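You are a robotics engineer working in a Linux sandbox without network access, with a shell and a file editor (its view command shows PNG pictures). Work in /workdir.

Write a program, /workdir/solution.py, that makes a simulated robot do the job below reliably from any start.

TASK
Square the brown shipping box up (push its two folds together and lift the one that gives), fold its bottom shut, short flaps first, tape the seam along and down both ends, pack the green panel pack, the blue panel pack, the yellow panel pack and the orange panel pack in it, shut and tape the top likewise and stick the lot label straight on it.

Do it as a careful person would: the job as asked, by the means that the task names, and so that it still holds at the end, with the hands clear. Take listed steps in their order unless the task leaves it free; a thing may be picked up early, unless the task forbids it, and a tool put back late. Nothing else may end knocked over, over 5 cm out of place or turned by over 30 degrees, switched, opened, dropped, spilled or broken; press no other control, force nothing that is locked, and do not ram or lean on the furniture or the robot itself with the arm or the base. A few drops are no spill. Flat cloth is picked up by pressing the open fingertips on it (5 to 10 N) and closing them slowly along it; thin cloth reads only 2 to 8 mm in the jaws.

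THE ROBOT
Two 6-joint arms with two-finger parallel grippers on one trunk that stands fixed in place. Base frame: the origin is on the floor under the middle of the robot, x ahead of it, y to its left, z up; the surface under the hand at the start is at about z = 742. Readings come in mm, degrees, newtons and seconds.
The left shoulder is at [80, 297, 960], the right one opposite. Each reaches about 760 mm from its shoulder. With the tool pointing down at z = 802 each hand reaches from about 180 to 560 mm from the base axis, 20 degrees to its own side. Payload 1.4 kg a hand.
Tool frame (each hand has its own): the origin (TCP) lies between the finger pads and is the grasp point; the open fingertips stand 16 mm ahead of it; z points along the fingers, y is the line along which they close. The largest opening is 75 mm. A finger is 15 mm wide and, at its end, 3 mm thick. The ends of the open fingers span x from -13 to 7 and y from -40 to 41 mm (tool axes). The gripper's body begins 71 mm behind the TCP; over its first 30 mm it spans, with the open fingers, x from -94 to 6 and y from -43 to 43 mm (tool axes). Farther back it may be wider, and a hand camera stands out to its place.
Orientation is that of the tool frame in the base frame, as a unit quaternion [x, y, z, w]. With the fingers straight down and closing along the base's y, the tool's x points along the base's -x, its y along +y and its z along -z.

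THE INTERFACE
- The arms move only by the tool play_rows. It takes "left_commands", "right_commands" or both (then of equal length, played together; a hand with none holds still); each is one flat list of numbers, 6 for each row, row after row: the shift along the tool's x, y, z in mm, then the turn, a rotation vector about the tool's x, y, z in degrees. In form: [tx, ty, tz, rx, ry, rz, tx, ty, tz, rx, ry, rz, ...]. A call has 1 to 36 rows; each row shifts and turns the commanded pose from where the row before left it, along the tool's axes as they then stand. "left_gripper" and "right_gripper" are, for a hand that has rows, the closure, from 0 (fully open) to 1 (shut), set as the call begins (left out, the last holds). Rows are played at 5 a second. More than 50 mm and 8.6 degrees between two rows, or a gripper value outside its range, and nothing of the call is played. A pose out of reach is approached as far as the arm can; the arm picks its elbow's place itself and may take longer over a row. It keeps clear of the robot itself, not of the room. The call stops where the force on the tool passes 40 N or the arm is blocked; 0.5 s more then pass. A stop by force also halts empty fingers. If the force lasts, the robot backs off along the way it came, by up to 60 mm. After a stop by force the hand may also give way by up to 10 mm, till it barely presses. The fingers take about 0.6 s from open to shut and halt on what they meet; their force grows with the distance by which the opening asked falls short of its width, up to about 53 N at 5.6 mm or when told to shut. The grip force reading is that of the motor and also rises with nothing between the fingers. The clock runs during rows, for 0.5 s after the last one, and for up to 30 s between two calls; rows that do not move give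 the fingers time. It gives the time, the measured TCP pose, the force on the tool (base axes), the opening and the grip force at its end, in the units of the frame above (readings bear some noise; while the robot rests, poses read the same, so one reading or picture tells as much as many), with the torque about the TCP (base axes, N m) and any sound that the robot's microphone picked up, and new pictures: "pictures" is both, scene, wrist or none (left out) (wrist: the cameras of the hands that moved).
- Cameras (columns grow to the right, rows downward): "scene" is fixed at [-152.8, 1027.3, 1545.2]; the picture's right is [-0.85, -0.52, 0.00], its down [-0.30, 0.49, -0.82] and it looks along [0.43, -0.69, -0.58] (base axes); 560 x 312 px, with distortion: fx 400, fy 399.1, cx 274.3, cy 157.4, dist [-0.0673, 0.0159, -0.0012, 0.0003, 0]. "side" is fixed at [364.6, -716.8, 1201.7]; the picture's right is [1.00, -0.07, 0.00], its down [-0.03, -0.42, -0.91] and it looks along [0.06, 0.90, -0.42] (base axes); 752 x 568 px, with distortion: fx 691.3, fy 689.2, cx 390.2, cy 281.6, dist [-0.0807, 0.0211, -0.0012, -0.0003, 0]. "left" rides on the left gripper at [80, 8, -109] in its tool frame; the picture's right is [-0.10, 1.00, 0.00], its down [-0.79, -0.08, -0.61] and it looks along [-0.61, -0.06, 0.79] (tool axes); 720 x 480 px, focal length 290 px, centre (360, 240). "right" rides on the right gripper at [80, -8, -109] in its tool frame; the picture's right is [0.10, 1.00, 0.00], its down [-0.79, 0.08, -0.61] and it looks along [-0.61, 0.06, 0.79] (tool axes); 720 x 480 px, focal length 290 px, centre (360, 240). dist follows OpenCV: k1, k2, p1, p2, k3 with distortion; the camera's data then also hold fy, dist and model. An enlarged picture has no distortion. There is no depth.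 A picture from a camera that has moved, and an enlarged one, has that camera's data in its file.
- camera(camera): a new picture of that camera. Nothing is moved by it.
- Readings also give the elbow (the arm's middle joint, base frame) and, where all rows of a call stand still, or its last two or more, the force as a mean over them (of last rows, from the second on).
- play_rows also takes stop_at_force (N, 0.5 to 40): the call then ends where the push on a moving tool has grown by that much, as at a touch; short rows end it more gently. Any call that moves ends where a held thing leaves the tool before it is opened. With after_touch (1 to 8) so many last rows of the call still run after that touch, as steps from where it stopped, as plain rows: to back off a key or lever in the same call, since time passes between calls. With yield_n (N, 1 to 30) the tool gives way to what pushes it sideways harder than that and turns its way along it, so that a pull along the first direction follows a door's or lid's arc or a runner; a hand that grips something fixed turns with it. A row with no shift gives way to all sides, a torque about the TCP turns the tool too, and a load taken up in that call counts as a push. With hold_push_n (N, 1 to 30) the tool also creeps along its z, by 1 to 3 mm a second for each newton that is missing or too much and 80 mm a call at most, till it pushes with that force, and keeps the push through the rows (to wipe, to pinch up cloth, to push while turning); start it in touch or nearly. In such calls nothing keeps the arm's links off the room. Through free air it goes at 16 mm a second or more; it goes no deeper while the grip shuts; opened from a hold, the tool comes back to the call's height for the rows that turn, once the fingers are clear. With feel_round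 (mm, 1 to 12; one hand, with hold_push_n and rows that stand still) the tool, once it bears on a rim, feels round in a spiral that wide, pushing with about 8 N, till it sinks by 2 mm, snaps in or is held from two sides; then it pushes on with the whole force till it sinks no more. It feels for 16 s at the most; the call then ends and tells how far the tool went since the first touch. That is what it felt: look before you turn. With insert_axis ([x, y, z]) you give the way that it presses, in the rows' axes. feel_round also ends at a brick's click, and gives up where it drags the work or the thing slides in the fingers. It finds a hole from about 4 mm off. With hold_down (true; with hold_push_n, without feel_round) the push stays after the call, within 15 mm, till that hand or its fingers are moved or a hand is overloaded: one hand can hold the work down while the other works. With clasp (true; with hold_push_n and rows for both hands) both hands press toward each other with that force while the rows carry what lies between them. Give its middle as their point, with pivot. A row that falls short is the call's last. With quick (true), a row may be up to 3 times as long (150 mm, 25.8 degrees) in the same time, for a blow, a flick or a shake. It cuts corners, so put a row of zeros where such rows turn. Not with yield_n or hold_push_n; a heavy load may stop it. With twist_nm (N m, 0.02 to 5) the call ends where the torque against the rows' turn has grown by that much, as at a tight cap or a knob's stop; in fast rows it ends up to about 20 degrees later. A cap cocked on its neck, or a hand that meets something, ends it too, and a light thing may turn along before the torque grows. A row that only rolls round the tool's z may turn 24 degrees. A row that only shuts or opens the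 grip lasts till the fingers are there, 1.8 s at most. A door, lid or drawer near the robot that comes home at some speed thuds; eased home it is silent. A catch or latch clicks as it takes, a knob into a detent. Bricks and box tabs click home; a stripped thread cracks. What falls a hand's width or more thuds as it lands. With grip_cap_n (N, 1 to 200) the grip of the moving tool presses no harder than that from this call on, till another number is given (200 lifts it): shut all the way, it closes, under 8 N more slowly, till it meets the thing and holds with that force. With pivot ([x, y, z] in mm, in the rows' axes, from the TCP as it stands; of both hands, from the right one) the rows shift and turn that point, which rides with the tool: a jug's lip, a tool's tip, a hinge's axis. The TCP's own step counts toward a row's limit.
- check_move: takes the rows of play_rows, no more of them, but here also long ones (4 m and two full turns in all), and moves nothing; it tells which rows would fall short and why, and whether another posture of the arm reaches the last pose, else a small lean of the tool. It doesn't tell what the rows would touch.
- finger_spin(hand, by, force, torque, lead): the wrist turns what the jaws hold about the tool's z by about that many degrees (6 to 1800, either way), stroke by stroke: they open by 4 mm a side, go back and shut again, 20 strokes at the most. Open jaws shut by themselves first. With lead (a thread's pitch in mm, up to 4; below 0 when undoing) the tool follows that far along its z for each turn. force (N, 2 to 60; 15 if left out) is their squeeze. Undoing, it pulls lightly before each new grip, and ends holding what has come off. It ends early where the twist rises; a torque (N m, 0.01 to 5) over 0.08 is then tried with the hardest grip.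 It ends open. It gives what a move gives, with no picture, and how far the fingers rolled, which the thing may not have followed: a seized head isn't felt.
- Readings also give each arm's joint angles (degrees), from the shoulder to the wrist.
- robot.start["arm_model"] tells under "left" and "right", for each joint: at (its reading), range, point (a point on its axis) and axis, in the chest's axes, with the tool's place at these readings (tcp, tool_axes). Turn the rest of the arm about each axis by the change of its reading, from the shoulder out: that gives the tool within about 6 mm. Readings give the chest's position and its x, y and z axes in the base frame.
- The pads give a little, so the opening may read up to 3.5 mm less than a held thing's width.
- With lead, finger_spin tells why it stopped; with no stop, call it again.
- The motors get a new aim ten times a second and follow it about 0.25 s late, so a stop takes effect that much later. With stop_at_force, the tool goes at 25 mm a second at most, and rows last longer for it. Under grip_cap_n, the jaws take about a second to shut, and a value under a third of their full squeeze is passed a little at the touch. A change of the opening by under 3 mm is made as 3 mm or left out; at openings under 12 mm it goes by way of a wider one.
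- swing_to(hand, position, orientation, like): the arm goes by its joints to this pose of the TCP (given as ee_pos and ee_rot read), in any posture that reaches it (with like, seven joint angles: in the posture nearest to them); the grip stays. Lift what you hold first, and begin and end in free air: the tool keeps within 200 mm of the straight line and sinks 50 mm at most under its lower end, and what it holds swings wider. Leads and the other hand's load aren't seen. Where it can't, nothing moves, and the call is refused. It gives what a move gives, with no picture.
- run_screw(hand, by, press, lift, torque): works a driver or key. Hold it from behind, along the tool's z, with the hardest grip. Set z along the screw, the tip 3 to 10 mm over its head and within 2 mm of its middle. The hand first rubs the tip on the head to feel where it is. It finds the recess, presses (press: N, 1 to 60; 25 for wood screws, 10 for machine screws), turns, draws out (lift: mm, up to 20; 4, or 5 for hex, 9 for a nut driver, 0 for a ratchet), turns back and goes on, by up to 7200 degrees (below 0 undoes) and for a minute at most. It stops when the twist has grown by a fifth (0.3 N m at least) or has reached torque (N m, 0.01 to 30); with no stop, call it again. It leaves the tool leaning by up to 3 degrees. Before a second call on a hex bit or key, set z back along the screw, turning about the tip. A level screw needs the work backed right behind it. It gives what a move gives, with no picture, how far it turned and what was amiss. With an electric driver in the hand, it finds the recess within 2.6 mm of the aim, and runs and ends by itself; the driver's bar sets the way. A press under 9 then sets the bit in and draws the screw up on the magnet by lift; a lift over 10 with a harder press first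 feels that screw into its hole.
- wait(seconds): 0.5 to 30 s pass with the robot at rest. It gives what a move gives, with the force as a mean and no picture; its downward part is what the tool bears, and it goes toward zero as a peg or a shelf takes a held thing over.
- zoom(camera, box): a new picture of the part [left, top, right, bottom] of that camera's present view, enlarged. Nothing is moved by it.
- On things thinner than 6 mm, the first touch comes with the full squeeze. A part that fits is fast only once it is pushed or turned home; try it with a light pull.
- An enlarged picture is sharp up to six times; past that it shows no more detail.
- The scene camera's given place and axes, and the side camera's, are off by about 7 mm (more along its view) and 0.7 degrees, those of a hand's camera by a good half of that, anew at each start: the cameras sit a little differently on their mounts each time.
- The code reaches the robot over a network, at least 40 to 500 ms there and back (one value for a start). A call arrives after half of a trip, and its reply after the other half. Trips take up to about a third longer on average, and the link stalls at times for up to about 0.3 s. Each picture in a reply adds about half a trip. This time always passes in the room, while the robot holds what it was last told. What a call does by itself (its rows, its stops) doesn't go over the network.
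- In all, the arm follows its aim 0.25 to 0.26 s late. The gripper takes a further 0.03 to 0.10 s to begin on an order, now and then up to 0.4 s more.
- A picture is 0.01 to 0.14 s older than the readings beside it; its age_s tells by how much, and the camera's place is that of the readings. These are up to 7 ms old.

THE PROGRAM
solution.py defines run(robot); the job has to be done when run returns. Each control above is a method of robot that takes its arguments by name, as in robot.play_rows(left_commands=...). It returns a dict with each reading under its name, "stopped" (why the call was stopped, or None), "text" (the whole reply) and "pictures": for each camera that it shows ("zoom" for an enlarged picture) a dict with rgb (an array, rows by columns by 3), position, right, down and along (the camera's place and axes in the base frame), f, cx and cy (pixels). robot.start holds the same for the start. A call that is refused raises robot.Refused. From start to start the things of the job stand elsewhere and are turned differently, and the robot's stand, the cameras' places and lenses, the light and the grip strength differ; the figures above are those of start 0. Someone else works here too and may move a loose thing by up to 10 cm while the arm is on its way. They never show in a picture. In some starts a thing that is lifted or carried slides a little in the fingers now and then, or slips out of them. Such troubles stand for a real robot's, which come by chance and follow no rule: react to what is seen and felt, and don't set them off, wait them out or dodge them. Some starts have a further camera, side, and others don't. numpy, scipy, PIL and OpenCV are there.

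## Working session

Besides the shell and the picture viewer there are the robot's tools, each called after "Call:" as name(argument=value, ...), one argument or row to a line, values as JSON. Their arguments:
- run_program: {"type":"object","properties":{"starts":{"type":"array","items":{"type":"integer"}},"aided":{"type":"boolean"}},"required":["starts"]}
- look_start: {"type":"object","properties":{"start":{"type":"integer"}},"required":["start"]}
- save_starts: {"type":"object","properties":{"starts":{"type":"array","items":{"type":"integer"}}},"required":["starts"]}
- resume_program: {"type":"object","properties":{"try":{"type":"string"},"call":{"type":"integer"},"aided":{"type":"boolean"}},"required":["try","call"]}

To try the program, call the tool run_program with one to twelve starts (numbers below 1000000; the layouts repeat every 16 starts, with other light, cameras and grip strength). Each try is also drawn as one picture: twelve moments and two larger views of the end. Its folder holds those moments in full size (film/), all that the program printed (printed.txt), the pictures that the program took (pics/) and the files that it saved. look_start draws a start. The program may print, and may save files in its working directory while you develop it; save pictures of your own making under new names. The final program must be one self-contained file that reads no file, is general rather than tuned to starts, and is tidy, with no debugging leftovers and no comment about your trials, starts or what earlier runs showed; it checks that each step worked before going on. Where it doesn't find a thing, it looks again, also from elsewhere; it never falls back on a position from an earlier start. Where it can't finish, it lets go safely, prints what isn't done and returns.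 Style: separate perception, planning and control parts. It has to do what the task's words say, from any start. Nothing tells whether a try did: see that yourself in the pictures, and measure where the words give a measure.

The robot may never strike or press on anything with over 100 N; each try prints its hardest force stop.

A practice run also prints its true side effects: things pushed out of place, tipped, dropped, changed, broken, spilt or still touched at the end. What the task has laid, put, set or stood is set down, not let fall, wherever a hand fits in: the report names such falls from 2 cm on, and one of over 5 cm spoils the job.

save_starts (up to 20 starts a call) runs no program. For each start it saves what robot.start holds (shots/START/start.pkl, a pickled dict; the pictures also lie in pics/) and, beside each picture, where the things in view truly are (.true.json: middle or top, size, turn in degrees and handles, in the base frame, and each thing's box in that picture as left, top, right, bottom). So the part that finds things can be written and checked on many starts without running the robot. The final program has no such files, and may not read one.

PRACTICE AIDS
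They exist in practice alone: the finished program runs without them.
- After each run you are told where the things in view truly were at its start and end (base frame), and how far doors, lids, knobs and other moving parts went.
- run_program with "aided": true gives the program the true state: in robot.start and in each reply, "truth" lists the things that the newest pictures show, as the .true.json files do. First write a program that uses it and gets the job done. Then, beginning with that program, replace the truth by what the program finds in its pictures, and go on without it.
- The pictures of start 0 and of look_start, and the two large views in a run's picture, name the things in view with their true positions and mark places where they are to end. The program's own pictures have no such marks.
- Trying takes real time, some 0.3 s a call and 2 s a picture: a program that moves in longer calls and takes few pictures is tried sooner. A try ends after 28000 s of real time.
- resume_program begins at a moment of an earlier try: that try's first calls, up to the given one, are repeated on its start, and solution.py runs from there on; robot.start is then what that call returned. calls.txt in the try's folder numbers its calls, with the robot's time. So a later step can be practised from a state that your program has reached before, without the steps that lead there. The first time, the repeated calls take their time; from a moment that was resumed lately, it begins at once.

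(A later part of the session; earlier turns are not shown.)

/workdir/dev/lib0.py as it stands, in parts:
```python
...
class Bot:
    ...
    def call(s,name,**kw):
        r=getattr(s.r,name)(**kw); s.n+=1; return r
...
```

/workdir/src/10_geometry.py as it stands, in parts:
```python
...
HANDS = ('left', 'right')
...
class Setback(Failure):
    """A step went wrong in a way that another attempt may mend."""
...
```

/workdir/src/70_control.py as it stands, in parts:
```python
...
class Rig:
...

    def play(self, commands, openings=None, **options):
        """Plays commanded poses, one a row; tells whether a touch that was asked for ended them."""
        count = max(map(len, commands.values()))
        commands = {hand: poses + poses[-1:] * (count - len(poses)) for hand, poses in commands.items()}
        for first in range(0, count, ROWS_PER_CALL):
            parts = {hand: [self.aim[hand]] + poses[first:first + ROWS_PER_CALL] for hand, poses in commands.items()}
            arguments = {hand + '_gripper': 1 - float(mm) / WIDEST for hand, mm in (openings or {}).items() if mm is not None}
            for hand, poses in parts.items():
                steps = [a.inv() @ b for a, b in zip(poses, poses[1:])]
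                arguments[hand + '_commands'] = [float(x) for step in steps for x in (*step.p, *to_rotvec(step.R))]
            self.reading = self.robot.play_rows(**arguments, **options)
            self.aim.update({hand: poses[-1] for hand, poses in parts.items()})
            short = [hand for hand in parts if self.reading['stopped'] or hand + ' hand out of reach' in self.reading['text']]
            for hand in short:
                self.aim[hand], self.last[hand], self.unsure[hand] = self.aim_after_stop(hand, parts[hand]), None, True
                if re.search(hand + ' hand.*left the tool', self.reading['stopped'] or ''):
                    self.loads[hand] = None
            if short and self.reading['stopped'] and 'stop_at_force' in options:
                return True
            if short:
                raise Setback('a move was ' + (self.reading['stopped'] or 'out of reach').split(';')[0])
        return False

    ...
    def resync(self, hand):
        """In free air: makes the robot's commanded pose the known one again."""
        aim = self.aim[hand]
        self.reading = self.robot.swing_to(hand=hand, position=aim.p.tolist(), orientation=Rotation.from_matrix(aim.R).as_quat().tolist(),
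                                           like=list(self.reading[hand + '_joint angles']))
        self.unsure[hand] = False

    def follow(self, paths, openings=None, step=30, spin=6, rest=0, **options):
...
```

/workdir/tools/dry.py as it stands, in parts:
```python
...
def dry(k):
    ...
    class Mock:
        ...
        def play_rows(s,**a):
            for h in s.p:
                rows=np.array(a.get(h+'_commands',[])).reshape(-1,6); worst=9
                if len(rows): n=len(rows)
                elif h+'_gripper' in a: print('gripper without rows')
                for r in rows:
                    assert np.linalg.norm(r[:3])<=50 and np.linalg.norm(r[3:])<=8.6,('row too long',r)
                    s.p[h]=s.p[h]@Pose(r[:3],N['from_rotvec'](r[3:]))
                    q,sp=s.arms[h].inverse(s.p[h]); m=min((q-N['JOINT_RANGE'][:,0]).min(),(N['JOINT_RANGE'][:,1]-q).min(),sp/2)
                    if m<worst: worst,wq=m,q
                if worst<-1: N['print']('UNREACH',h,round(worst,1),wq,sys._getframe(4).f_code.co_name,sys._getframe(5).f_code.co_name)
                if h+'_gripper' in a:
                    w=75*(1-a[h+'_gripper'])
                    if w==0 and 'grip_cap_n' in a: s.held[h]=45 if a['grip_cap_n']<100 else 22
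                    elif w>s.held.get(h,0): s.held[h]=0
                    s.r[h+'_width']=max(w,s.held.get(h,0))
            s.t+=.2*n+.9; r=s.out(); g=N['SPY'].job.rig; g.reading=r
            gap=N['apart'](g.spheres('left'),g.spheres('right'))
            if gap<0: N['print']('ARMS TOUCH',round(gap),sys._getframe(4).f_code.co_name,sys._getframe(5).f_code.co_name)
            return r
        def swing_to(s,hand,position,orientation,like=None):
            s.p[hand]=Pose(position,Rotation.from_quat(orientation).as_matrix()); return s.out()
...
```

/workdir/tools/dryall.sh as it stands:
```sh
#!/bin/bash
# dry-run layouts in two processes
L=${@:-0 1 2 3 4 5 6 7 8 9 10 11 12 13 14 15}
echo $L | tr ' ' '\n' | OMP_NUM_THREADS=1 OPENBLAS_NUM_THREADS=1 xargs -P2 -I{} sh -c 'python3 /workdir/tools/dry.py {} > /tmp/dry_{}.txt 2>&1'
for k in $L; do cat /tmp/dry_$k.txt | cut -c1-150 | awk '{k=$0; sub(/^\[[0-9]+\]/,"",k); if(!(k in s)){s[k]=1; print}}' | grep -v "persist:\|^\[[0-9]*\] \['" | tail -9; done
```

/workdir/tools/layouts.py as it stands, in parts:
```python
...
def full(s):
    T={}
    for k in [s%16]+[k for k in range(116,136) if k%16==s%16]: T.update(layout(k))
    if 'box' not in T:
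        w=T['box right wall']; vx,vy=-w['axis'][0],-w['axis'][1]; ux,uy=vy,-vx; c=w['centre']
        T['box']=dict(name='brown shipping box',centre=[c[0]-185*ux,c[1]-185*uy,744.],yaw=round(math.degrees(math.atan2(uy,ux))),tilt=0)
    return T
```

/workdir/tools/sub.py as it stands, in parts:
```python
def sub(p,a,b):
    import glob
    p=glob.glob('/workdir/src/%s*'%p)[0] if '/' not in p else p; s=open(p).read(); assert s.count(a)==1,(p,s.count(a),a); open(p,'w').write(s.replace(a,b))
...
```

```bash
cd /workdir && cat src/47_scene.py && cat src/25_things.py && sed -n 1,40p src/10_geometry.py
```

```text
# ======================================================================================
# Perception: the table and what lies on it
# ======================================================================================

SURVEY_POSTURES = [[-15, -8, 103, 85, 90, -15], [-15, 10, 87, 70, 88, -10], [35, 16, 80, 82, 90, 22], [40, -6, 103, 84, 90, 40]]
FURNITURE = [Block(Pose((500, 0, TABLE_Z - 100)), (1400, 2400, 200)), Block(Pose((0, 0, 860)), (300, 860, 100))]
NOT_YET_SEEN = [Block(Pose((615, 0, 885), turn(EY, CARD_LEAN)), (12, 1460, 340)), Block(Pose((500, 0, 790)), (700, 1400, 100))]


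class Scene(dict):
    """The loose things by name, the table's outline and the fixed obstacles."""

    def __init__(self):
        super().__init__((thing.name, thing) for thing in (sleeve(spread=0), tape_gun(), lot_label(), *map(pack, PACK_COLOURS)))
        self.fixed, self.table = FURNITURE + NOT_YET_SEEN, None

    def put(self, thing, pose):
        self[thing.name], thing.pose = thing, pose
        return thing

    def blocks(self, *without):
        return self.fixed + [block for name, thing in self.items() if thing.pose and name not in without for block in thing.blocks()]

    def inset(self, points):
        """How far the outermost of these points lies inside the table's edge."""
        return min(cv2.pointPolygonTest(self.table, (float(x), float(y)), True) for x, y, *_ in points)


def find_card(points):
    """The leaning instruction card, as the plane that most of the scene points above the table lie on."""
    points = points[(points[:, 2] > TABLE_Z + 20) & (points[:, 2] < TABLE_Z + 300) & (np.abs(points[:, 1]) < 600)]
    most, card = 0, None
    for yaw in range(-35, 36):
        R = turn(EZ, yaw) @ turn(EY, CARD_LEAN)
        depth, across, _ = (points @ R).T
        near = np.abs(depth - np.arange(-100, 500, 3)[:, None]) < 5
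        on = near[near.sum(1).argmax()]
        if on.sum() > most:
            middle = R @ vec(depth[on].mean(), np.percentile(across[on], (2, 98)).mean(), 0)
            most, card = on.sum(), Pose(middle + R[:, 2] * (TABLE_Z - middle[2]) / R[2, 2], R)
    if most < 30:
        raise Failure('the instruction card is not found')
    return Block(card, (60, CARD_WIDTH + 30, CARD_HEIGHT), (28, 0, CARD_HEIGHT / 2))


def find_table(views):
    """The outline of the table top, as a convex polygon."""
    green = cv2.morphologyEx((Chart.votes(views, 'table', TABLE_Z) > .2).astype(np.uint8), cv2.MORPH_OPEN, np.ones((3, 3)))
    count, labels = cv2.connectedComponents(green)
    pieces = [Chart.points(0)[labels == k][:, :2] for k in range(1, count)]
    pieces = [piece for piece in pieces if len(piece) > 100 and np.abs(piece[:, 1]).min() < 500]
    if not pieces:
        raise Failure('the table is not found')
    return cv2.convexHull(np.vstack(pieces).astype(np.float32))[:, 0]


def recognise(thing, views):
    """Looks for a thing where it was, then round about, anywhere and in its other forms; gives it and its sighting, or None."""
    guesses, found = [], []
    if thing.pose:
        sighting = fit_shape(thing.shape, views, at_height(thing.pose, thing.z))
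        if sighting.sound(.8):
            return thing, sighting
        guesses = [sighting.pose] + [thing.pose.moved(70 * level(bearing)) for bearing in range(0, 360, 60)]
        found = [(thing, sighting)]
    for form in [thing] + [variant() for variant in thing.variants]:
        found.append((form, search_shape(form.shape, views, form.z, form.yaws, guesses)))
        if found[-1][1].sound(.8):
            break

    def trust(item):
        return item[1].share - .04 * (item[0] is not thing) - (.1 if thing.pose and thing.pose.gap(item[1].pose)[0] > 120 else 0)
    return max((item for item in found if item[1].sound() and trust(item) > .6), key=trust, default=None)


def height_error(scene, views):
    """By how much the calibrated arms see the things on the table too high."""
    free = ON_TABLE + (0, 0, 5, 0, 0, 0)
    return float(np.median([fit_shape(thing.shape, views, thing.pose, free).pose.p[2] - thing.z for thing in scene.values()]))


TAPE_CONTRAST = .08


def patch_tint(view, centre, u, v):
    """The hue of a small rectangle with these half sides, or None where it is hidden or seen edge on."""
    points = centre + np.array([a * u + b * v for a in np.linspace(-1, 1, 9) for b in np.linspace(-1, 1, 9)])
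    if view.sample(view.clear, points).min() > .9 and unit(view.pose.p - centre) @ unit(np.cross(u, v)) > .15:
        return np.array([np.median(view.sample(tint, points)) for tint in view.tints[:2]])


def tape_contrasts(box, views):
    """How the hue along the tape's way, from one end wall to the other, differs from the card beside it; NaN where unseen."""
    stations = [((x, 0, 2), EX) for x in np.linspace(-96, 96, 9)] + [((end * HALF_LENGTH, 0, -24), -end * EZ) for end in (-1, 1)]
    contrasts = []
    for point, along in stations:
        rows = [[patch_tint(view, box @ (point + EY * y), box.R @ along * 9, box.R[:, 1] * 9) for y in (-12, 12, -44, 44)] for view in views]
        contrasts.append(max((np.linalg.norm(row[k] - row[k + 2]) for row in rows for k in (0, 1)
                              if row[k] is not None and row[k + 2] is not None), default=np.nan))
    return np.array(contrasts)


def moved_to(thing, views):
    """The new place of a thing, if these views show that it has been shifted."""
    sighting = fit_shape(thing.shape, views, thing.pose)
    if not sighting.sound(.7, 5):
        sighting = search_shape(thing.shape, views, thing.z, thing.yaws)
    return at_height(sighting.pose, thing.z) if sighting.sound(.8) and 18 < thing.pose.gap(sighting.pose)[0] < 130 else None


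def shows_pack(view, thing, pose):
    """Whether a pack's colour shows round the edge of its top, as it would with the pack at this pose."""
    points = pose @ (np.array(list(itertools.product(np.linspace(-.42, .42, 15), (-.39, -.33, .33, .39), [0]))) * thing.bulk[0][0])
    return view.sample(view.masks['table' if thing.name == 'green' else thing.name], points).mean() > .35


def flattened_label(label, views, expected):
    """How a pinched label, which droops from the fingers, will lie when it is laid flat; None if it is not seen."""
    pinch = Pose(LABEL_PINCH)
    sighting = max((fit_shape(label.shape, views, expected @ pinch @ Pose(R=turn(EX, -droop)) @ pinch.inv(), vec(8, 8, 4, 10, 8, 12))
                    for droop in (10, 20, 30)), key=lambda sighting: sighting.share)
    return flat_pose(at_height(sighting.pose @ pinch, expected.p[2]).p, sighting.pose.yaw) @ pinch.inv() if sighting.share > .55 else None


# ======================================================================================
# The things of the job
# ======================================================================================

# The flat or lying box has its frame on the mat under the middle of the lower long wall, the standing box in the
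# middle of its upper rim; x runs along the long walls to the robot's right.
HALF_LENGTH, HALF_WIDTH, WALL, FLAP, BOARD = 113.0, 78.0, 101.0, 76.0, 3.5
LONG_WALL, SHORT_WALL, HALF_SLEEVE = 220.0, 150.0, WALL / 2 + FLAP
SHORT_HINGE, LONG_HINGE = 111.5, 76.5
UPRIGHT_RIM, UPTURNED_RIM = MAT_Z + WALL + 1, MAT_Z + WALL + FLAP
PACK_COLOURS = ('green', 'blue', 'yellow', 'orange')
MOVABLE = ('tape gun', *PACK_COLOURS)
PACK_SIZES = ((82, 46, 40), (82, 40, 46), (46, 40, 82))      # as it lies, fallen on its side, standing on end
LABEL_SIZE, LABEL_Z = (60, 90, 0), 815.0      # the label's y runs from its free end into the feeder
LABEL_PINCH = vec(0, -34, 0)
GUN_Z = 769.0       # the gun's frame lies in the middle of its handle, with x toward its nose
GUN_HUB, GUN_ROLLER = vec(130, 27, 0), vec(231, -32, 0)
CARD_LEAN, CARD_WIDTH, CARD_HEIGHT = 31.0, 440.0, 330.0


def title(name):
    return name + ' panel pack' * (name in PACK_COLOURS)


def cuboid(size, centre=(0, 0, 0)):
    return np.array(list(itertools.product((-.5, .5), repeat=3))) * size + centre


def disc(radius, centre):
    return np.array([radius * level(a) for a in range(0, 360, 20)]) + centre


class Block:
    """A box-shaped obstacle."""

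    def __init__(self, pose, size, centre=(0, 0, 0)):
        self.pose, self.half = pose @ Pose(centre), np.asarray(size, float) / 2

    def corners(self):
        return self.pose @ cuboid(2 * self.half)


class Shape:
    """How a thing looks: `layers(*joints)` gives its convex parts, as arrays of corners, for each colour."""

    def __init__(self, layers, joints=(), spreads=()):
        self.layers = layers if callable(layers) else partial(dict, layers)
        self.joints, self.spreads = np.array(joints, float), np.array(spreads, float)


def sleeve_layers(angle):
    wall = cuboid((LONG_WALL + BOARD * sind(angle), 2 * HALF_SLEEVE, BOARD), (0, 0, BOARD / 2))
    return {'card': [np.vstack([wall, wall + SHORT_WALL * vec(cosd(angle), 0, sind(angle)) + EZ * BOARD])]}


def box_layers(depth, shear, *flaps):
    """The standing box with this shear and these angles of its left, right, near and far flaps."""
    parts = [cuboid((LONG_WALL + BOARD, SHORT_WALL + 2 * BOARD, depth), (0, 0, -depth / 2))]
    for inward, angle in zip((EX, -EX, EY, -EY), flaps):
        width, hinge = (SHORT_WALL, -inward * LONG_WALL / 2 - EZ * 4) if inward[0] else (LONG_WALL, -inward * LONG_HINGE)
        frame = Pose(hinge, axes(EZ * cosd(angle) + inward * sind(angle), np.cross(EZ, inward)))
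        parts.append(frame @ cuboid((width - 6, BOARD, FLAP), (0, 0, FLAP / 2)))
    return {'card': [part + np.outer(part[:, 1], (sind(shear), cosd(shear) - 1, 0)) for part in parts]}


class Thing:
    """A loose thing: how it looks and lies, its bulk as blocks and as spheres in its own frame, and where it is."""

    def __init__(self, name, shape, z, yaws, bulk, spheres=None, weight=0, centre=(0, 0, 0), variants=()):
        self.name, self.shape, self.z, self.yaws, self.bulk = name, shape, z, yaws, bulk
        self.spheres, self.weight, self.centre, self.variants = spheres, weight, centre, variants
        self.pose, self.source, self.joints = None, None, shape.joints

    def blocks(self, pose=None):
        return [Block(pose or self.pose, size, centre) for size, centre in self.bulk]


def placed_spheres(pose, spheres):
    return np.column_stack([pose @ spheres[:, :3], spheres[:, 3]])


def sleeve(angle=2.0, spread=40):
    """The box lying on a long wall, its end walls raised by this angle."""
    lean, height = SHORT_WALL * cosd(angle), SHORT_WALL * sind(angle) + 2 * BOARD
    bulk = [((LONG_WALL + abs(lean) + 2 * BOARD, 2 * HALF_SLEEVE, height), (lean / 2, 0, height / 2))]
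    return Thing('box', Shape(sleeve_layers, [angle], [spread]), MAT_Z, range(-135, -44, 5), bulk,
                 variants=[partial(sleeve, other) for other in (2, 30, 60, 90) if spread])


def standing_box(rim, short=0, long=0, spread=25):
    """The box standing with its upper rim at this height and its upper flaps folded in by these angles."""
    depth, above = rim - MAT_Z, FLAP * cosd(min(short, long)) + 1
    shape = Shape(partial(box_layers, depth), [0, short, short, long, long], [3] + [spread] * 4)
    bulk = [((2 * HALF_LENGTH, 2 * HALF_WIDTH, depth + above), (0, 0, (above - depth) / 2))]
    return Thing('box', shape, rim, range(-160, 20, 6), bulk,
                 variants=[partial(standing_box, rim, *flaps) for flaps in ((0, 0), (70, 48), (90, 90))])


def pack(colour, size=PACK_SIZES[0]):
    """A pack about the middle of its top; the green one stands out from the table by that face alone."""
    length, width, height = size
    layers = {colour: [cuboid((length, width, 0)) if colour == 'green' else cuboid(size, (0, 0, -height / 2))]}
    if size == PACK_SIZES[0]:
        layers['white'] = [cuboid((73, 19, 0))]
    centres = np.vstack([cuboid(vec(*size) - 22), cuboid((0, width - 22, height - 22))[:4]]) - EZ * height / 2
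    return Thing(colour, Shape(layers), TABLE_Z + height, range(0, 180, 10), [(size, (0, 0, -height / 2))],
                 np.column_stack([centres, [14] * 12]), .8, (0, 0, -height / 2),
                 [partial(pack, colour, other) for other in PACK_SIZES if other != size])


def tape_gun():
    handle = np.vstack([cuboid((126, 21, 22)), cuboid((119, 14, 30))]) + EX * 5.5
    bulk = [((130, 24, 44), (5, 0, -7)), ((40, 56, 30), (55, 4, -14)), ((108, 108, 58), GUN_HUB), ((62, 70, 56), (214, -10, -1))]
    spheres = ([(x, 0, 0, 18) for x in (-45, -20, 5, 30, 55)] + [(x, y, z, 16) for x, y in ((200, -10), (232, -28)) for z in (-16, 0, 16)]
               + [(*(GUN_HUB + 30 * level(a) + EZ * z), 24) for a in range(0, 360, 60) for z in (-8, 8)])
    return Thing('tape gun', Shape({'red': [handle, disc(36, GUN_HUB + EZ * 24)]}), GUN_Z, range(0, 360, 6), bulk,
                 np.array(spheres, float), 4.4, (102, 15, -2))


def lot_label():
    """The label, with the feeder that it lies on as part of its bulk."""
    return Thing('lot label', Shape({'white': [cuboid(LABEL_SIZE)]}), LABEL_Z, range(-180, 0, 10),
                 [((122, 120, 75), (0, 38, -38)), ((60, 90, 2), (0, 0, 0))],
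                 np.array([(x, y, -4, 17) for x in (-15, 15) for y in (-28, 0, 28)], float))


import itertools
import re
from functools import cached_property, lru_cache, partial

import cv2
import numpy as np
from scipy.ndimage import map_coordinates
from scipy.spatial.distance import cdist
from scipy.spatial.transform import Rotation

# ======================================================================================
# Geometry (mm and degrees, base frame)
# ======================================================================================

EX, EY, EZ = np.eye(3)
HANDS = ('left', 'right')
SIDE = {'left': 1, 'right': -1}
OTHER = {'left': 'right', 'right': 'left'}
TABLE_Z = 740.0
MAT_Z = 742.0


class Failure(Exception):
    """A step cannot be completed."""


class Setback(Failure):
    """A step went wrong in a way that another attempt may mend."""


def vec(*values):
    return np.array(values, float)


def unit(v):
    v = np.asarray(v, float)
    return v / np.linalg.norm(v)


def cosd(a):
```

```bash
cd /workdir && cat tools/sub.py && cat > tools/dry_patch.py <<'E'
moved_to=lambda *a:None
shows_pack=lambda *a:True
flattened_label=lambda l,v,e:e
tape_contrasts=lambda *a:np.full(11,.15)
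E
python3 - <<'E'
exec(open('tools/sub.py').read())
sub('70',"""            self.reading = self.robot.play_rows(**arguments, **options)
""","""            self.call('play_rows', **arguments, **options)
""")
sub('70',"""        aim = self.aim[hand]
        self.reading = self.robot.swing_to(hand=hand, position=aim.p.tolist(), orientation=Rotation.from_matrix(aim.R).as_quat().tolist(),
                                           like=list(self.reading[hand + '_joint angles']))
        self.unsure[hand] = False
""","""        aim, self.unsure[hand] = self.aim[hand], False
        self.call('swing_to', hand=hand, position=aim.p.tolist(), orientation=Rotation.from_matrix(aim.R).as_quat().tolist(),
                  like=list(self.reading[hand + '_joint angles']))
""")
sub('70',"""    def play(self, commands, openings=None, **options):
""","""    def call(self, control, **arguments):
        try:
            self.reading = getattr(self.robot, control)(**arguments)
        except self.robot.Refused as refusal:
            self.last = dict.fromkeys(HANDS)
            raise Setback('a move was refused (%s)' % refusal) from refusal

    def play(self, commands, openings=None, **options):
""")
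E
sed -i 's/        if spy.step==len(steps): job.finish()\n//' dev/harness.py; sed -i '/if spy.step==len(steps): job.finish()/d; s/in(.note.,.f.,.run.,/in("note","call","f","run",/' dev/harness.py
sed -i 's/_getframe(4)/_getframe(A)/g; s/_getframe(5)/_getframe(6)/g; s/_getframe(A)/_getframe(5)/g' tools/dry.py
./build.py; time tools/dryall.sh
```

```text
def sub(p,a,b):
    import glob
    p=glob.glob('/workdir/src/%s*'%p)[0] if '/' not in p else p; s=open(p).read(); assert s.count(a)==1,(p,s.count(a),a); open(p,'w').write(s.replace(a,b))
def swap(p,start,end,new):
    """replace from `start` up to (not including) `end`"""
    import glob
    p=glob.glob('/workdir/src/%s*'%p)[0] if '/' not in p else p; s=open(p).read(); assert s.count(start)==1,(p,s.count(start),start); a=s.index(start); b=s.index(end,a+1) if end else len(s); open(p,'w').write(s[:a]+new+s[b:])
== layout 0
[407] reached step 15 t 1004.9
   cpu 25
== layout 1
[421] reached step 15 t 1029.9
   cpu 28
== layout 2
[425] reached step 15 t 1055.5
   cpu 33
== layout 3
[402] reached step 15 t 1021.2
   cpu 31
== layout 4
[443] reached step 15 t 1061.5
   cpu 30
== layout 5
[435] reached step 15 t 1053.9
   cpu 24
== layout 6
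[424] reached step 15 t 1037.6
   cpu 27
== layout 7
[205] ARMS TOUCH 0 move lay_tape
[300] Trying again: there is no room or reach to reach the orange panel pack.
[303] EXC step 9 Setback('there is no room or reach to reach the orange panel pack')
   cpu 28
== layout 8
[416] reached step 15 t 1029.0
   cpu 31
== layout 9
[437] reached step 15 t 1064.9
   cpu 30
== layout 10
[452] reached step 15 t 1090.0
   cpu 28
== layout 11
[144] Trying again: there is no room or reach to reach the tape gun.
[168] EXC step 4 Setback('there is no room or reach to reach the tape gun')
   cpu 17
== layout 12
[422] reached step 15 t 1044.2
   cpu 25
== layout 13
[442] reached step 15 t 1088.6
   cpu 37
== layout 14
[438] reached step 15 t 1061.0
   cpu 26
== layout 15
[424] reached step 15 t 1042.8
   cpu 23
real	3m57.521s
user	7m31.274s
sys	0m2.449s
```

```bash
cd /workdir && cat src/65_planner.py
```

```text
# ======================================================================================
# Planning: choosing places, grips and attitudes
# ======================================================================================

AMPLE = 20.0        # a rating, in mm to spare, that needs no bettering
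HOVER = 75.0
PACK_OPENING, GUN_OPENING = 66.0, 60.0
HANDLING = {'tape gun': (GUN_OPENING, 200), **dict.fromkeys(PACK_COLOURS, (PACK_OPENING, 12))}     # opening and grip force


class Motion:
    """One hand's waypoints, with its opening and what it holds."""

    def __init__(self, hand, steps, opening=0, load=None):
        self.hand, self.steps, self.opening, self.load = hand, [as_step(step) for step in steps], opening, load


def best(options, rating):
    """The first of the best-rated options, and its rating; `rating(option, floor)` may give up at the floor."""
    choice, top = None, -np.inf
    for option in options:
        score = rating(option, top)
        if score > top:
            choice, top = option, score
        if top >= AMPLE:
            break
    return choice, top


def need(choice, score, what, least=-3):
    if score < least:
        raise Setback('there is no room or reach to ' + what)
    return choice


def facing_robot(x, y):
    """The box's pose at a place, turned so that both hands can clasp its ends."""
    return flat_pose((x, y, MAT_Z), -90 + y / 7)


def footprint(pose, size, centre=(0, 0, 0)):
    """Low spheres that cover a rectangle on the table."""
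    xs, ys = (np.linspace(-1, 1, int(length / 28) + 1) * (length / 2 - 16) for length in size[:2])
    return np.array([(*(pose @ (centre[0] + x, centre[1] + y, 0))[:2], TABLE_Z + 30, 24) for x in xs for y in ys])


class Planner:
    """Chooses among the ways to do a piece of work by their reach and clearance."""

    def __init__(self, arms, scene):
        self.arms, self.scene = arms, scene

    def space(self, *without, spheres=None):
        return Space(self.scene.blocks(*without), spheres)

    def spheres(self, motion, step):
        arm = self.arms[motion.hand]
        return Body(arm, motion.opening, motion.load and motion.load.spheres).spheres(arm.angles_for(step.pose)[0])

    def swept(self, motions):
        return np.vstack([self.spheres(motion, step) for motion in motions for step in motion.steps])

    def rate(self, motion, floor=-np.inf, space=None, touched=None):
        """What a motion has to spare in reach and clearance; near the fingertips it may come close to what it touches."""
        score = AMPLE
        for step in motion.steps:
            score = min(score, 3 * self.arms[motion.hand].angles_for(step.pose, step.forces(motion.load))[1])
            if score <= floor:
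                return score
        for step, surface in zip(motion.steps, touched or itertools.repeat(None)) if space else ():
            spheres = self.spheres(motion, step)
            gaps = space.gaps(spheres)
            if surface:
                from_tip = np.linalg.norm(spheres[:, :3] - step.pose @ step.at, axis=1)
                gaps = np.minimum(gaps, surface.gaps(spheres) + np.maximum(0, 25 - .3 * from_tip))
            score = min(score, gaps.min())
            if score <= floor:
                break
        return score

    def choose(self, motions, space, touched=None):
        return best(motions, partial(self.rate, space=space, touched=touched))

    def over_table(self, *without):
        """The obstacles for a hand that works right down at the table top."""
        return Space(self.scene.blocks(*without)[1:])

    def in_the_way(self, spheres):
        low = spheres[spheres[:, 2] - spheres[:, 3] < GUN_Z + 45]
        return [name for name in MOVABLE
                if name in self.scene and self.scene[name].pose and Space(self.scene[name].blocks()).gaps(low).min() < 5]

    # ---- looking

    def viewpoint(self, hand, point, bearing, space, distance=340, steepness=48):
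        """A tool pose whose camera sees a point in the free part of its picture, looking about along this bearing."""
        def pose(turned, tilted, nearer, roll):
            ray = level(bearing + turned) * cosd(steepness + tilted) - EZ * sind(steepness + tilted)
            R = axes(ray, level(bearing + turned + 90)) @ turn(EZ, roll) @ turn(EX, -20)
            return Pose(point - ray * distance * (1 - nearer / 100), R) @ self.arms[hand].mount().inv()
        changes = sorted(itertools.product((0, 20, -20, 40, -40, 65, -65), (0, -10, 10, -20), (0, 15), (0, 30, -30, 60, -60)),
                         key=lambda change: np.abs(change) @ (1, 2, 1.5, .6))
        motion = need(*self.choose((Motion(hand, [pose(*change)], WIDEST) for change in changes), space), 'look at the work', 5)
        return motion.steps[0].pose

    # ---- the box

    def roll(self, tube, spot, hand, space, first=0):
        pitches = (112, 118, 106, 124, 100, 130, 94)
        return self.choose((Motion(hand, rolling_path(tube, spot, hand, pitch)[first:], WIDEST) for pitch in pitches), space)

    def flip(self, box, spot, hand, space):
        options = itertools.product((150, 130, 175, 110), (180, 200, 160, 220, 140), (92, 105, 118, 80))
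        return self.choose((Motion(hand, flipping_path(box, spot, hand, *option)) for option in options), space)

    def align(self, tube, goal, hand, space):
        return self.choose((Motion(hand, aligning_path(tube, goal, hand, pitch), WIDEST) for pitch in (140, 125, 155, 170)), space)

    def spin(self, box, goal, hand, space, ends=False):
        way = np.sign(wrap(goal.yaw - box.yaw))
        stations = [box.blend(at_height(goal, box.p[2]), part) for part in (0, 0, 0, .25, .5, .75, 1, 1, 1)]
        presses = [(0, 22), (0, 0)] + [(1, 0)] * 5 + [(0, 0), (0, 22)]
        normal = unit(wall_push(stations[4], hand, way, ends, DOWN, 1).push)
        motions = (Motion(hand, [wall_push(at, hand, way, ends, R, *press) for at, press in zip(stations, presses)])
                   for R in attitudes(normal, (45, 30, 10), (0, 25, -25, 45, -45)))
        return self.choose(motions, space, [Space(standing_box(box.p[2], 90, 90).blocks(at)) for at in stations])

    def both(self, way, start, goal, *without, **options):
        """Both hands' motions in moving the box, and their joint rating."""
        motions, scores = zip(*(way(start, goal, hand, self.space('box', *without), **options) for hand in HANDS))
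        return list(motions), min(scores)

    def work_at(self, spot):
        """The main motions of all the work on the standing box at this spot."""
        motions = self.both(self.flip, spot, spot, *MOVABLE)[0] + self.both(self.roll, spot, spot, *MOVABLE, first=8)[0]
        for rim in (UPTURNED_RIM, UPRIGHT_RIM):
            box, turned = at_height(spot, rim), flat_pose(at_height(spot, rim).p, TAPING_YAW)
            motions += [Motion(hand, [short_flap(box, hand, -30, 55), short_flap(box, hand, 160, 45, 4.5), long_flap(box, hand, -10, 0, 95),
                                      long_flap(box, hand, -10), long_flap(box, hand, 20, 9), long_flap(box, hand, 90, 7)]) for hand in HANDS]
            steps = [stroke[-1] for stroke in taping_strokes(turned, WORK_GRIP).values()]
            motions.append(Motion('right', steps, 22, Load(self.scene['tape gun'], WORK_GRIP)))
        load = Load(pack('blue'), Pose((-4, 0, -4), DOWN))
        slots = [(x, y, MAT_Z + 7 + 40 * layer) for x, y, layer in PACK_SLOTS]
        return motions + [self.packing(box, HANDS[k // 2], load, slot)[0] for k, slot in enumerate(slots)]

    def work_spot(self):
        """Where the box is to stand for all the work on it, and the room that this work takes, as spheres."""
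        space, plans = self.space('box', *MOVABLE), []
        for x, y in itertools.product((395, 380, 410, 425), (-20, 0, -40, 20, -55)):
            spot = facing_robot(x, y)
            motions = self.work_at(spot)
            room = np.vstack([self.swept(motions), (x, y, TABLE_Z + 30, np.hypot(HALF_LENGTH, HALF_WIDTH) + 15)])
            score = min(self.scene.inset([spot.p]) - 80, *(self.rate(motion, space=space) for motion in motions))
            plans.append((score - 1.5 * len(self.in_the_way(room)), spot, room))
        score, spot, room = max(plans, key=lambda plan: plan[0])
        return need(spot, score, 'work on the box', -15), room

    def squaring(self, flat, goal, shift, spot, floor=-np.inf):
        """The rating of squaring the box up after drawing it to a goal, and the room that this takes."""
        tube, strokes = goal @ Pose(EX * shift), squaring_strokes(goal, shift)
        motions = [Motion(hand, path[::-8], HOOK_OPENING * (hand == 'right')) for stroke in strokes.values() for hand, path in stroke.items()]
        motions += [Motion(hand, [fold_pinch(goal, 2, 0, 12)[hand], fold_pinch(goal, 30, 16)[hand]]) for hand in HANDS]
        motions += [Motion(hand, dragging_path(flat, goal, hand)[3:6:2]) for hand in HANDS if goal is not flat]
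        space = self.over_table('box', *MOVABLE)
        lying = footprint(goal, *sleeve().bulk[0])
        score = min(self.scene.inset(lying) + 25, AMPLE if goal is flat else space.gaps(lying).min() + 15)
        for motion in motions:
            score = min(score, self.rate(motion, floor, space)) if score > floor else score
        if score <= floor:
            return score, None
        rolls, rolling = self.both(self.roll, tube, spot, *MOVABLE)
        room = [self.swept(motions + rolls), footprint(tube, *sleeve(90).bulk[0])]
        if goal is not flat:
            passed = np.vstack([footprint(flat.blend(goal, part), *sleeve().bulk[0]) for part in (.35, .7, 1)])
            room.append(passed[Space(sleeve().blocks(flat.moved(EZ * 22))).gaps(passed) > -20])
        return min(score, rolling), np.vstack(room)

    def squaring_plan(self, flat, spot, may_drag):
        """Where to draw the flat box, how far to shift it as it opens, and the room needed."""
        options = [(flat, shift) for shift in (0, 30, 60, 90, 120)]
        for x, y, shift in itertools.product((420, 445, 400), (0, -30, 30, -60, -90), (0, 50, 100)) if may_drag else ():
            options.append((facing_robot(x, y) @ Pose(-EX * shift), shift))

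        def cost(goal, shift):
            return abs(shift) / 60 + (0 if goal is flat else 3 + flat.gap(goal)[0] / 60)

        def rating(option, floor):
            score, room = self.squaring(flat, *option, spot, floor + cost(*option)) if 12 - cost(*option) > floor else (floor, None)
            return floor if room is None else min(score, 12) - cost(*option) - 3 * len(self.in_the_way(room))
        (goal, shift), _ = best(sorted(options, key=lambda option: cost(*option)), rating)
        return goal, shift, self.squaring(flat, goal, shift, spot)[1]

    def rolling_start(self, tube, spot):
        """Where to shove the lying sleeve so that it can be stood up from there."""
        def rating(goal, floor):
            lying = footprint(goal, *sleeve(90).bulk[0])
            score = min(self.both(self.roll, goal, spot, *MOVABLE)[1], self.over_table('box', *MOVABLE).gaps(lying).min() + 15, 10)
            cost = tube.gap(goal)[0] / 25
            return min(score, self.both(self.align, tube, goal, *MOVABLE)[1]) - cost if score - cost > floor else floor
        return best((facing_robot(x, y) for x in (425, 400, 450) for y in range(30, -121, -30)), rating)[0]

    def steadying(self, box, load):
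        """Where the left fingertips hold the box down beside the seam while the gun passes."""
        strokes = taping_strokes(box, load.grip)
        passing = Motion('right', strokes['over'][-1:] + strokes['along'][:-1] + strokes['down'][1::5] + strokes['down'][2:3] + strokes['cut'][-1:], 22, load)
        spots = [box @ (x, 58, 1.5) for x in (-40, 0, 40)]
        motions = (Motion('left', [touch(spot, -EZ, R, 0, 22), touch(spot, -EZ, R), touch(spot, -EZ, R, 14)])
                   for spot in spots for R in attitudes(-box.R[:, 1]) + attitudes(box.R[:, 0]))
        top = Space(standing_box(box.p[2], 90, 90).blocks(box))
        return self.choose(motions, self.space('box', spheres=self.swept([passing])), [top] * 3)

    # ---- loose things

    def gripping(self, thing, pose, hand, grip, floor=-np.inf):
        """The rating of a grip on a thing that lies at this pose."""
        tool = pose @ grip
        return self.rate(Motion(hand, [tool, tool.moved(EZ * 55)], HANDLING[thing.name][0]), floor, self.over_table(thing.name))

    def pack_grip(self, thing, hand, tilts):
        return best(pack_grips(thing, hand, tilts), lambda grip, floor: self.gripping(thing, thing.pose, hand, grip)
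                    - 12 * np.linalg.norm(grip.R[:2, 2]))

    def packing(self, box, hand, load, slot):
        for apex in (215, 320, 600):
            motion, score = self.choose((Motion(hand, packing_path(box, hand, load, slot, tilt, apex), 46, load) for tilt in (15, 22, 30, 38)), None)
            if score > 3:
                break
        return motion, score

    def parking(self, thing, hand, grips, room, bearings):
        """The nearest place outside the room where a thing can lie, turned from the arm's line by one of these bearings."""
        for other in (self.scene[name] for name in MOVABLE if name in self.scene and name != thing.name):
            if other.pose:
                room = np.vstack([room, placed_spheres(other.pose, np.array([(10, -25, 0, 30), (10, 25, 0, 30)]))])
        room = room[room[:, 2] - room[:, 3] < GUN_Z + 50]
        space, poses = Space(self.scene.blocks(thing.name)[1:], room), []
        for x, y, bearing in itertools.product(range(180, 620, 20), range(140, 760, 20), bearings):
            place = vec(x, y * SIDE[hand], thing.z)
            poses.append(flat_pose(place, heading(outward(hand, place)) + bearing))

        def rating(pose, floor):
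            spheres = placed_spheres(pose, thing.spheres)
            score = self.scene.inset(spheres) - 10
            score = min(score, space.gaps(spheres).min()) if score > floor else score
            for grip in grips:
                score = min(score, self.gripping(thing, pose, hand, grip, floor)) if score > floor else score
            return score
        poses.sort(key=lambda pose: vec(1, .5) @ thing.source.gap(pose))
        return need(*best(poses, rating), 'put the %s aside' % title(thing.name), 0)

    # ---- the label

    def label_place(self, box, grip):
        """Where on the box's top the left hand can lay the label, lengthwise beside the seam."""
        top, others = Space(self.scene['box'].blocks()), self.space('box')

        def rating(place, floor):
            ways = [(place @ flat_pose((0, 0, height), yaw) @ grip) for height, yaw in ((5, -6), (5, 6), (60, 0))]
            return self.rate(Motion('left', ways), floor, others, [top] * 3)
        return best((box @ flat_pose((0, y, 3), yaw) for y in (38, -38) for yaw in (-90, 90)), rating)

    def label_pinch(self, label, box):
        """How the left hand pinches the label's free end."""
        space, feeder = self.space('lot label'), Space(label.blocks()[:1])

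        def rating(grip, floor):
            pinch = label.pose @ grip
            taking = Motion('left', [pinch @ Pose(-EZ * 40), pinch, pinch.moved(label.pose.R @ (0, -25, 70))], 22)
            score = self.rate(taking, floor, space, [feeder] * 3)
            return min(score, self.label_place(box, grip)[1]) if score > floor else score
        return best((label_grip(bearing, tilt, way) for tilt in (18, 24, 30) for bearing in (0, 15, -15, 30, -30, 45, -45) for way in (-1, 1)), rating)

    def dabbing(self, place, left_arm):
        """The right hand's attitude for pressing the label on while the left hand still holds it."""
        top, space = Space(self.scene['box'].blocks()), self.space('box', spheres=left_arm)
        return best(attitudes(-place.R[:, 1], (20, 35, 50)), lambda R, floor: self.rate(Motion('right', label_dab(place, R, 25)[:3]), floor, space, [top] * 3))
```

```bash
cd /workdir && cat src/55_strokes.py
```

```text
# ======================================================================================
# Planning: where the fingers go for each piece of work
# ======================================================================================

FINGERTIP, TIP_FRONT, TIP_MIDDLE, TIP_BACK = vec(0, 0, 16), vec(5, 0, 16), vec(-3, 0, 16), vec(-8, 0, 16)
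TAPING_YAW = -48.0
CLASP_FORCE = 6.0
HOOK_OPENING, FLAP_OPENING = 32.0, {'left': 30.0, 'right': 0.0}
CARRY_GRIP, WORK_GRIP = Pose((15, 0, 0), DOWN), Pose((45, 0, 0), turn(EZ, 180) @ DOWN)      # the tool in the gun's frame
TAB_DEPTH = 45.0
PACK_SLOTS = ((-3, 30, 0), (-3, -30, 0), (-16, 30, 1), (-16, -30, 1))       # x, y and layer in the box


class Step:
    """A true tool pose, with the force that a point of the tool is to exert there."""

    def __init__(self, pose, push=(0, 0, 0), at=FINGERTIP):
        self.pose, self.push, self.at = pose, np.array(push, float), np.array(at, float)

    def blend(self, other, part):
        at = other.at if not self.push.any() else self.at if not other.push.any() else self.at + (other.at - self.at) * part
        return Step(self.pose.blend(other.pose, part), self.push + (other.push - self.push) * part, at)

    def moved(self, shift):
        return Step(self.pose.moved(shift), self.push, self.at)

    def forces(self, load=None):
        """The outside forces on the tool, each as (point in the tool frame, force)."""
        return [(self.at, -self.push)] * bool(self.push.any()) + ([(load.centre, -EZ * load.thing.weight)] if load else [])


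def as_step(goal):
    return goal if isinstance(goal, Step) else Step(goal)


class Load:
    """A thing in a hand; `grip` is the tool's pose in the thing's frame."""

    def __init__(self, thing, grip):
        self.thing, self.grip = thing, grip
        self.centre, self.spheres = grip.inv() @ thing.centre, placed_spheres(grip.inv(), thing.spheres)


def lean(toward, angle, x):
    """The tool pointing down, its tip leaning by this angle toward a level direction."""
    return axes(-EZ * cosd(angle) + unit(toward) * sind(angle), x)


def tip_step(frame, point, R, at=FINGERTIP, push=(0, 0, 0)):
    """A point of the tool at a place, with an attitude and a push, all given in a thing's frame."""
    return Step(frame @ Pose(np.asarray(point, float) - R @ at, R), frame.R @ push, at)


def touch(point, normal, R, force=0, away=0, drag=(0, 0, 0)):
    """The shut fingertips pressing on a surface along its inward normal, or standing off from it."""
    lead = (cuboid((16, 5, 0)) @ (normal @ R)).max()
    return tip_step(Pose(), point - normal * (away + lead), R, TIP_MIDDLE, normal * force + drag)


def attitudes(toward, leans=(50, 35, 20), sways=(0, 20, -20, 35, -35, 50, -50)):
    """Attitudes of a tool that points down and leans toward a level direction."""
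    return [axes(-EZ + toward * np.tan(np.radians(a)) + np.cross(EZ, toward) * np.tan(np.radians(b)), turn(EZ, spin) @ -toward)
            for a in leans for b in sways for spin in (0, 45, -45, 90, -90, 135, -135, 180)]


def flat_press(flat, hand, force=0, away=0, drag=(0, 0, 0)):
    """A fingertip on top of the flat box, steep enough to take it along."""
    point = flat @ ((-50, -25, 9) if hand == 'left' else (170, -25, 11))
    return touch(point, -EZ, lean(outward(hand, point), 12, -outward(hand, point)), force, away, drag)


def dragging_path(flat, goal, hand, force=8):
    """One hand's part in drawing the flat box over the table."""
    way = flat_press(goal, hand).pose.p - flat_press(flat, hand).pose.p
    drag = way / (np.linalg.norm(way) + 10) * force * .45
    return ([flat_press(flat, hand, 0, 40), flat_press(flat, hand), flat_press(flat, hand, force)]
            + [flat_press(flat.blend(goal, part), hand, force, 0, drag) for part in (0, .5, 1)]
            + [flat_press(goal, hand, force), flat_press(goal, hand), flat_press(goal, hand, 0, 40)])


def fold_stop(flat, force=0, away=0, height=1.5, slant=30, down=0):
    """The left fingertip behind the left fold."""
    return tip_step(flat, (-LONG_WALL / 2 - 3 - away, 0, height), lean(EX, slant, -EY), TIP_MIDDLE, (force, 0, -down))


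def fold_lift(flat, angle, push=(0, 0, 0), radius=SHORT_WALL + 3):
    """The right fingertip at the right fold, whose end wall is raised by this angle."""
    point = (LONG_WALL / 2 + radius * cosd(angle), 0, BOARD + radius * sind(angle))
    return tip_step(flat, point, lean(-EX, 20 + min(angle, 90) / 4.5, -EY), TIP_MIDDLE, push)


def fold_pinch(flat, angle, force, away=0):
    """Both fingertips pushing the folds toward each other."""
    return {'left': fold_stop(flat, force, away, down=1), 'right': fold_lift(flat, angle, -EX * force, SHORT_WALL + 3 + away)}


def fold_hook(flat, angle, push=(0, 0, 0), away=0):
    """The right fingers astride the right fold: one fingertip on the upper wall, the other finger round the fold."""
    slant = 25 + min(angle, 90) / 9
    depth = HOOK_OPENING * sind(slant)
    x = LONG_WALL / 2 + SHORT_WALL * cosd(angle) + 2 - (depth - 4) * np.tan(np.radians(min(slant, 90 - angle)))
    point = vec(x - HOOK_OPENING / 2 * cosd(slant) + away, 0, 2 * BOARD + SHORT_WALL * sind(angle) - depth / 2)
    return tip_step(flat, point, lean(-EX, slant, -EY), TIP_MIDDLE, push)


def fold_raising(flat, angle, right=fold_hook, extra=0):
    """Both hands squeezing the sleeve along its diagonal, so that it opens to this angle without tipping."""
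    part, push = np.clip((angle - 30) / 40, 0, 1), turn(EY, -angle) @ (-6.5, 0, 3)
    return {'left': fold_stop(flat, extra - 1 - push[0], 3 * part, 1.5 + 6 * part, 30 + 15 * part), 'right': right(flat, angle, push)}


def together(stations):
    return {hand: [station[hand] for station in stations] for hand in HANDS}


def squaring_strokes(flat, shift, start=15):
    """Both hands' ways that raise the parted right fold, shift the sleeve and bend it past square."""
    shifted, halfway = flat @ Pose(EX * shift), max(start, 80)
    slant = np.interp(start, (30, 70), (30, 45))
    return {
        'ready': {'left': [fold_stop(flat, 0, 12, z, slant) for z in (30, 2)],
                  'right': [fold_hook(flat, start, away=10).moved(EZ * z) for z in (30, 1)]},
        'hook': {'left': [fold_stop(flat, 2, 0, 2, slant, 1)], 'right': [fold_hook(flat, start, -2 * EX)]},
        'raise': together([fold_raising(flat, a) for a in np.linspace(min(start + 8, halfway), halfway, 11)]),
        'shift': together([fold_raising(at, halfway, extra=2.5 * (shift > 0)) for at in (flat, shifted)]),
        'pass': {'left': [fold_raising(shifted, min(a, 95))['left'] for a in range(90, 106, 5)],
                 'right': [fold_raising(shifted, a)['right'] for a in range(90, 106, 5)] + [fold_hook(shifted, 108, (-.5, 0, -9))]},
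        'leave': {'left': [fold_stop(shifted, 0, 25, 15, 45), fold_stop(shifted, 0, 130, 130, 45)]},
        'bend': {'right': [fold_hook(shifted, a, (0, 0, -8)) for a in range(111, 136, 4)] + [fold_hook(shifted, 137, (-1, 0, -12))]},
        'ease': {'right': [fold_hook(shifted, a, away=(135 - a) / 6).moved(EZ * (135 - a) / 6) for a in range(135, 89, -5)]
                          + [fold_hook(shifted, 90, away=15).moved(EZ * 40)]}}


def pitched(angle):
    """The direction across a box that lies this far from straight up, toward its far side."""
    return EY * sind(angle) + EZ * cosd(angle)


def end_clasp(frame, hand, pitch, slant, force=0, away=0):
    """Both open fingertips on an end wall; the frame lies midway between the end walls."""
    inward = SIDE[hand] * EX
    R = axes(inward * cosd(slant) + pitched(pitch) * sind(slant), pitched(pitch))
    return tip_step(frame, -inward * (HALF_LENGTH + away), R, TIP_BACK, inward * force)


def end_pin(frame, hand, pitch, spin, force=0, away=0):
    """The shut fingertips on an end wall, nearly square to it, so that they hold it by friction."""
    inward = SIDE[hand] * EX
    R = axes(inward * cosd(15) + pitched(pitch) * sind(15), pitched(spin))
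    return touch(frame @ (-inward * HALF_LENGTH), frame.R @ inward, frame.R @ R, force, away)


def clasped(at, stations, force=CLASP_FORCE):
    """A hand's way in to an end wall, pressing on it through the stations, and out again."""
    first, last = stations[0], stations[-1]
    return ([at(*first, 0, 20).moved(EZ * 15), at(*first, 0, 4), at(*first, force / 3, 0)] + [at(*station, force, 0) for station in stations]
            + [at(*last, force / 3, 0), at(*last, 0, 4), at(*last, 0, 20).moved(EZ * 15)])


def rolling_path(tube, spot, hand, pitch):
    """One hand's part in tipping the lying sleeve away from the robot, onto its top flaps at the work spot."""
    def at(angle, lift, force, away):
        middle = at_height(tube.blend(spot, angle / 90), MAT_Z + (HALF_SLEEVE - 1) * sind(angle) + HALF_WIDTH * cosd(angle) + lift)
        return end_clasp(middle @ Pose(26 * pitched(angle - 38)), hand, pitch + angle, 14, force, away)
    return clasped(at, [(0, 0)] + [(angle, 15) for angle in range(0, 91, 15)] + [(90, 5), (90, 1)])


def flipping_path(box, spot, hand, first_pitch, last_pitch, spin):
    """One hand's part in turning the upturned box over about its long axis, onto the work spot."""
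    def at(angle, z, force, away):
        pitch = first_pitch + (last_pitch - first_pitch) * angle / 180
        return end_pin(at_height(box.blend(spot, angle / 180), MAT_Z + z), hand, pitch, spin + .97 * angle, force, away)
    return clasped(at, [(0, 95), (0, 118)] + [(angle, 152) for angle in range(24, 145, 24)] + [(180, 110), (180, 92), (180, 85)], 11)


def aligning_path(tube, goal, hand, pitch):
    """One hand's part in shoving and turning the lying sleeve by its end walls."""
    def at(part, force, away):
        return end_clasp(at_height(tube.blend(goal, part), MAT_Z + 95), hand, pitch, 35, force, away)
    return clasped(at, [(0,), (.5,), (1,)], 3)


def short_flap(box, hand, angle, radius=45, force=0, tilt=None, aside=0):
    """A fingertip on the short flap at its own end of the box, which is folded in by this angle."""
    inward = SIDE[hand] * EX
    normal = inward * cosd(angle) - EZ * sind(angle)
    tilt = np.interp(angle, (0, 90, 130, 165), (55, 35, 22, 10)) if tilt is None else tilt
    point = -inward * SHORT_HINGE + (0, aside, -4) + radius * (EZ * cosd(angle) + inward * sind(angle)) - 2 * normal
    return tip_step(box, point, lean(inward, tilt, -inward), TIP_FRONT, force * normal)


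def long_flap(box, hand, angle, force=0, radius=None, aside=9):
    """The right fingertips on the near long flap or one left finger pad on the far one, which is folded in by this angle."""
    along, inward, opening = SIDE[hand] * EX, -SIDE[hand] * EY, FLAP_OPENING[hand]
    normal = inward * cosd(angle) - EZ * sind(angle)
    radius = radius or (61 if opening else np.interp(angle, (40, 90), (56, 48)))
    tilt = np.interp(radius, (61, 90), (42, 58)) if opening else 62
    point = -inward * LONG_HINGE - along * aside + radius * (EZ * cosd(angle) + inward * sind(angle)) - normal * 3
    return tip_step(box, point, lean(along, tilt, -along), TIP_FRONT + EY * (opening / 2 or -3), force * normal)


def wall_push(box, hand, way, ends, R, force=0, away=0):
    """A fingertip beside a corner, on an end wall or a long wall, where it turns the box this way round."""
    side = SIDE[hand]
    point, normal = ((-HALF_LENGTH, -55 * way, 0), EX) if ends else ((-80, HALF_WIDTH * way, 0), -way * EY)
    return touch(box @ (side * vec(*point) - EZ * 25), box.R @ normal * side, R, force, away)


def seam_hold(box, height=0, force=0):
    """The left fingertips astride the seam, holding both long flaps down."""
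    return tip_step(box, (-60, 0, 2 + height), lean(EX, 30, -EX), FINGERTIP, -EZ * force)


def roller_step(box, grip, x, z, swing, push=(0, 0, 0)):
    """The gun nose down over the seam with its roller's axis here, the nose swung ahead by this angle."""
    nose, back = -EZ * cosd(swing) - EX * sind(swing), EX * cosd(swing) - EZ * sind(swing)
    return tip_step(box, (x, 0, z), axes(np.cross(nose, back), nose) @ grip.R, grip.inv() @ GUN_ROLLER, push)


def taping_strokes(box, grip):
    """The gun's way up the right end wall, along the seam, down the left end wall, through the cut and off."""
    at = partial(roller_step, box, grip)
    wall, right, left, down = HALF_LENGTH + 12, (-5.5, 0, 0), (5.5, 0, 0), (0, 0, -6.5)
    return {
        'ready': [at(wall + 25, -TAB_DEPTH, 10)],
        'up': [at(wall, -TAB_DEPTH, 10)] + [at(wall, -TAB_DEPTH, 10, right)] * 3 + [at(wall, -12, 10, right), at(wall, -12, 10)],
        'over': [at(wall + 1, 10, 10), at(118, 17, 10), at(102, 14, 10)] + [at(102, 14, 10, down)] * 3 + [at(45, 14, 5, down)],
        'along': [at(0, 14, -5, down), at(-30, 14, -12, down), at(-60, 14, -20, down), at(-101, 14, -38, down), at(-101, 14, -38)],
        'down': [at(-118, 16, -44), at(-wall - 3, 6, -48), at(-wall, -12, -48)] + [at(-wall, -12, -48, left)] * 3
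                + [at(-wall, -TAB_DEPTH, -48, left)] * 2,
        'cut': [at(-wall, -TAB_DEPTH, -36, (4, 0, 0))] * 2 + [at(-wall, -TAB_DEPTH, -36), at(-wall - 25, 5 - TAB_DEPTH, -36)],
        'off': [at(-wall - 25, 50, -36)]}


def pack_grips(thing, hand, tilts=(0,)):
    """Ways to hold a pack across its width, as tool poses in its frame; a tilt stretches the arm's reach."""
    out = outward(hand, thing.pose.p) @ thing.pose.R
    return [Pose((way * 4, 0, -4), axes(np.clip(out * np.tan(np.radians(tilt)), (-1, -.2, 0), (1, .2, 0)) - EZ, way * EX))
            for tilt in tilts for way in (1, -1)]


def packing_path(box, hand, load, slot, tilt, apex):
    """The tool's way in between the upright flaps and down till the pack stands in its slot, leaning to an apex over the box's middle."""
    def holding(R, x, y, z):
        corners = (load.grip.inv() @ cuboid(*load.thing.bulk[0])) @ (box.R @ R).T
        return at_height(Pose(box @ (x, y, 0) - corners.mean(0), box.R @ R), z - corners[:, 2].min())
    (x, y, floor), inward, rim = slot, SIDE[hand] * EX, box.p[2]
    entering, upright = lean(inward + EY * .6, tilt, -inward), axes((x, y, -apex), -inward)
    return [holding(entering, x / 2, y * .7, rim + FLAP + 8), holding(Pose(R=upright).blend(Pose(R=entering), .25).R, x, y * .9, rim - 20),
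            holding(upright, x, y, max(rim - 55, floor + 10)), holding(upright, x, y, floor + 8), holding(upright, x, y, floor - 3)]


def label_grip(bearing, tilt, way):
    """The tool in the label's frame, pinching its free end from this bearing."""
    toward = level(90 - bearing)
    z = toward * cosd(tilt) - EZ * sind(tilt)
    return Pose(LABEL_PINCH - EX * .4 * bearing - z * 8, axes(z, way * np.cross(EZ, toward)))


def label_dab(place, R, y):
    """The right fingertips pressing once on the label's middle line."""
    return [touch(place @ (0, y, 0), -EZ, R, *press) for press in ((0, 20), (0, 0), (7, 0), (7, 0), (0, 0), (0, 12))]
```

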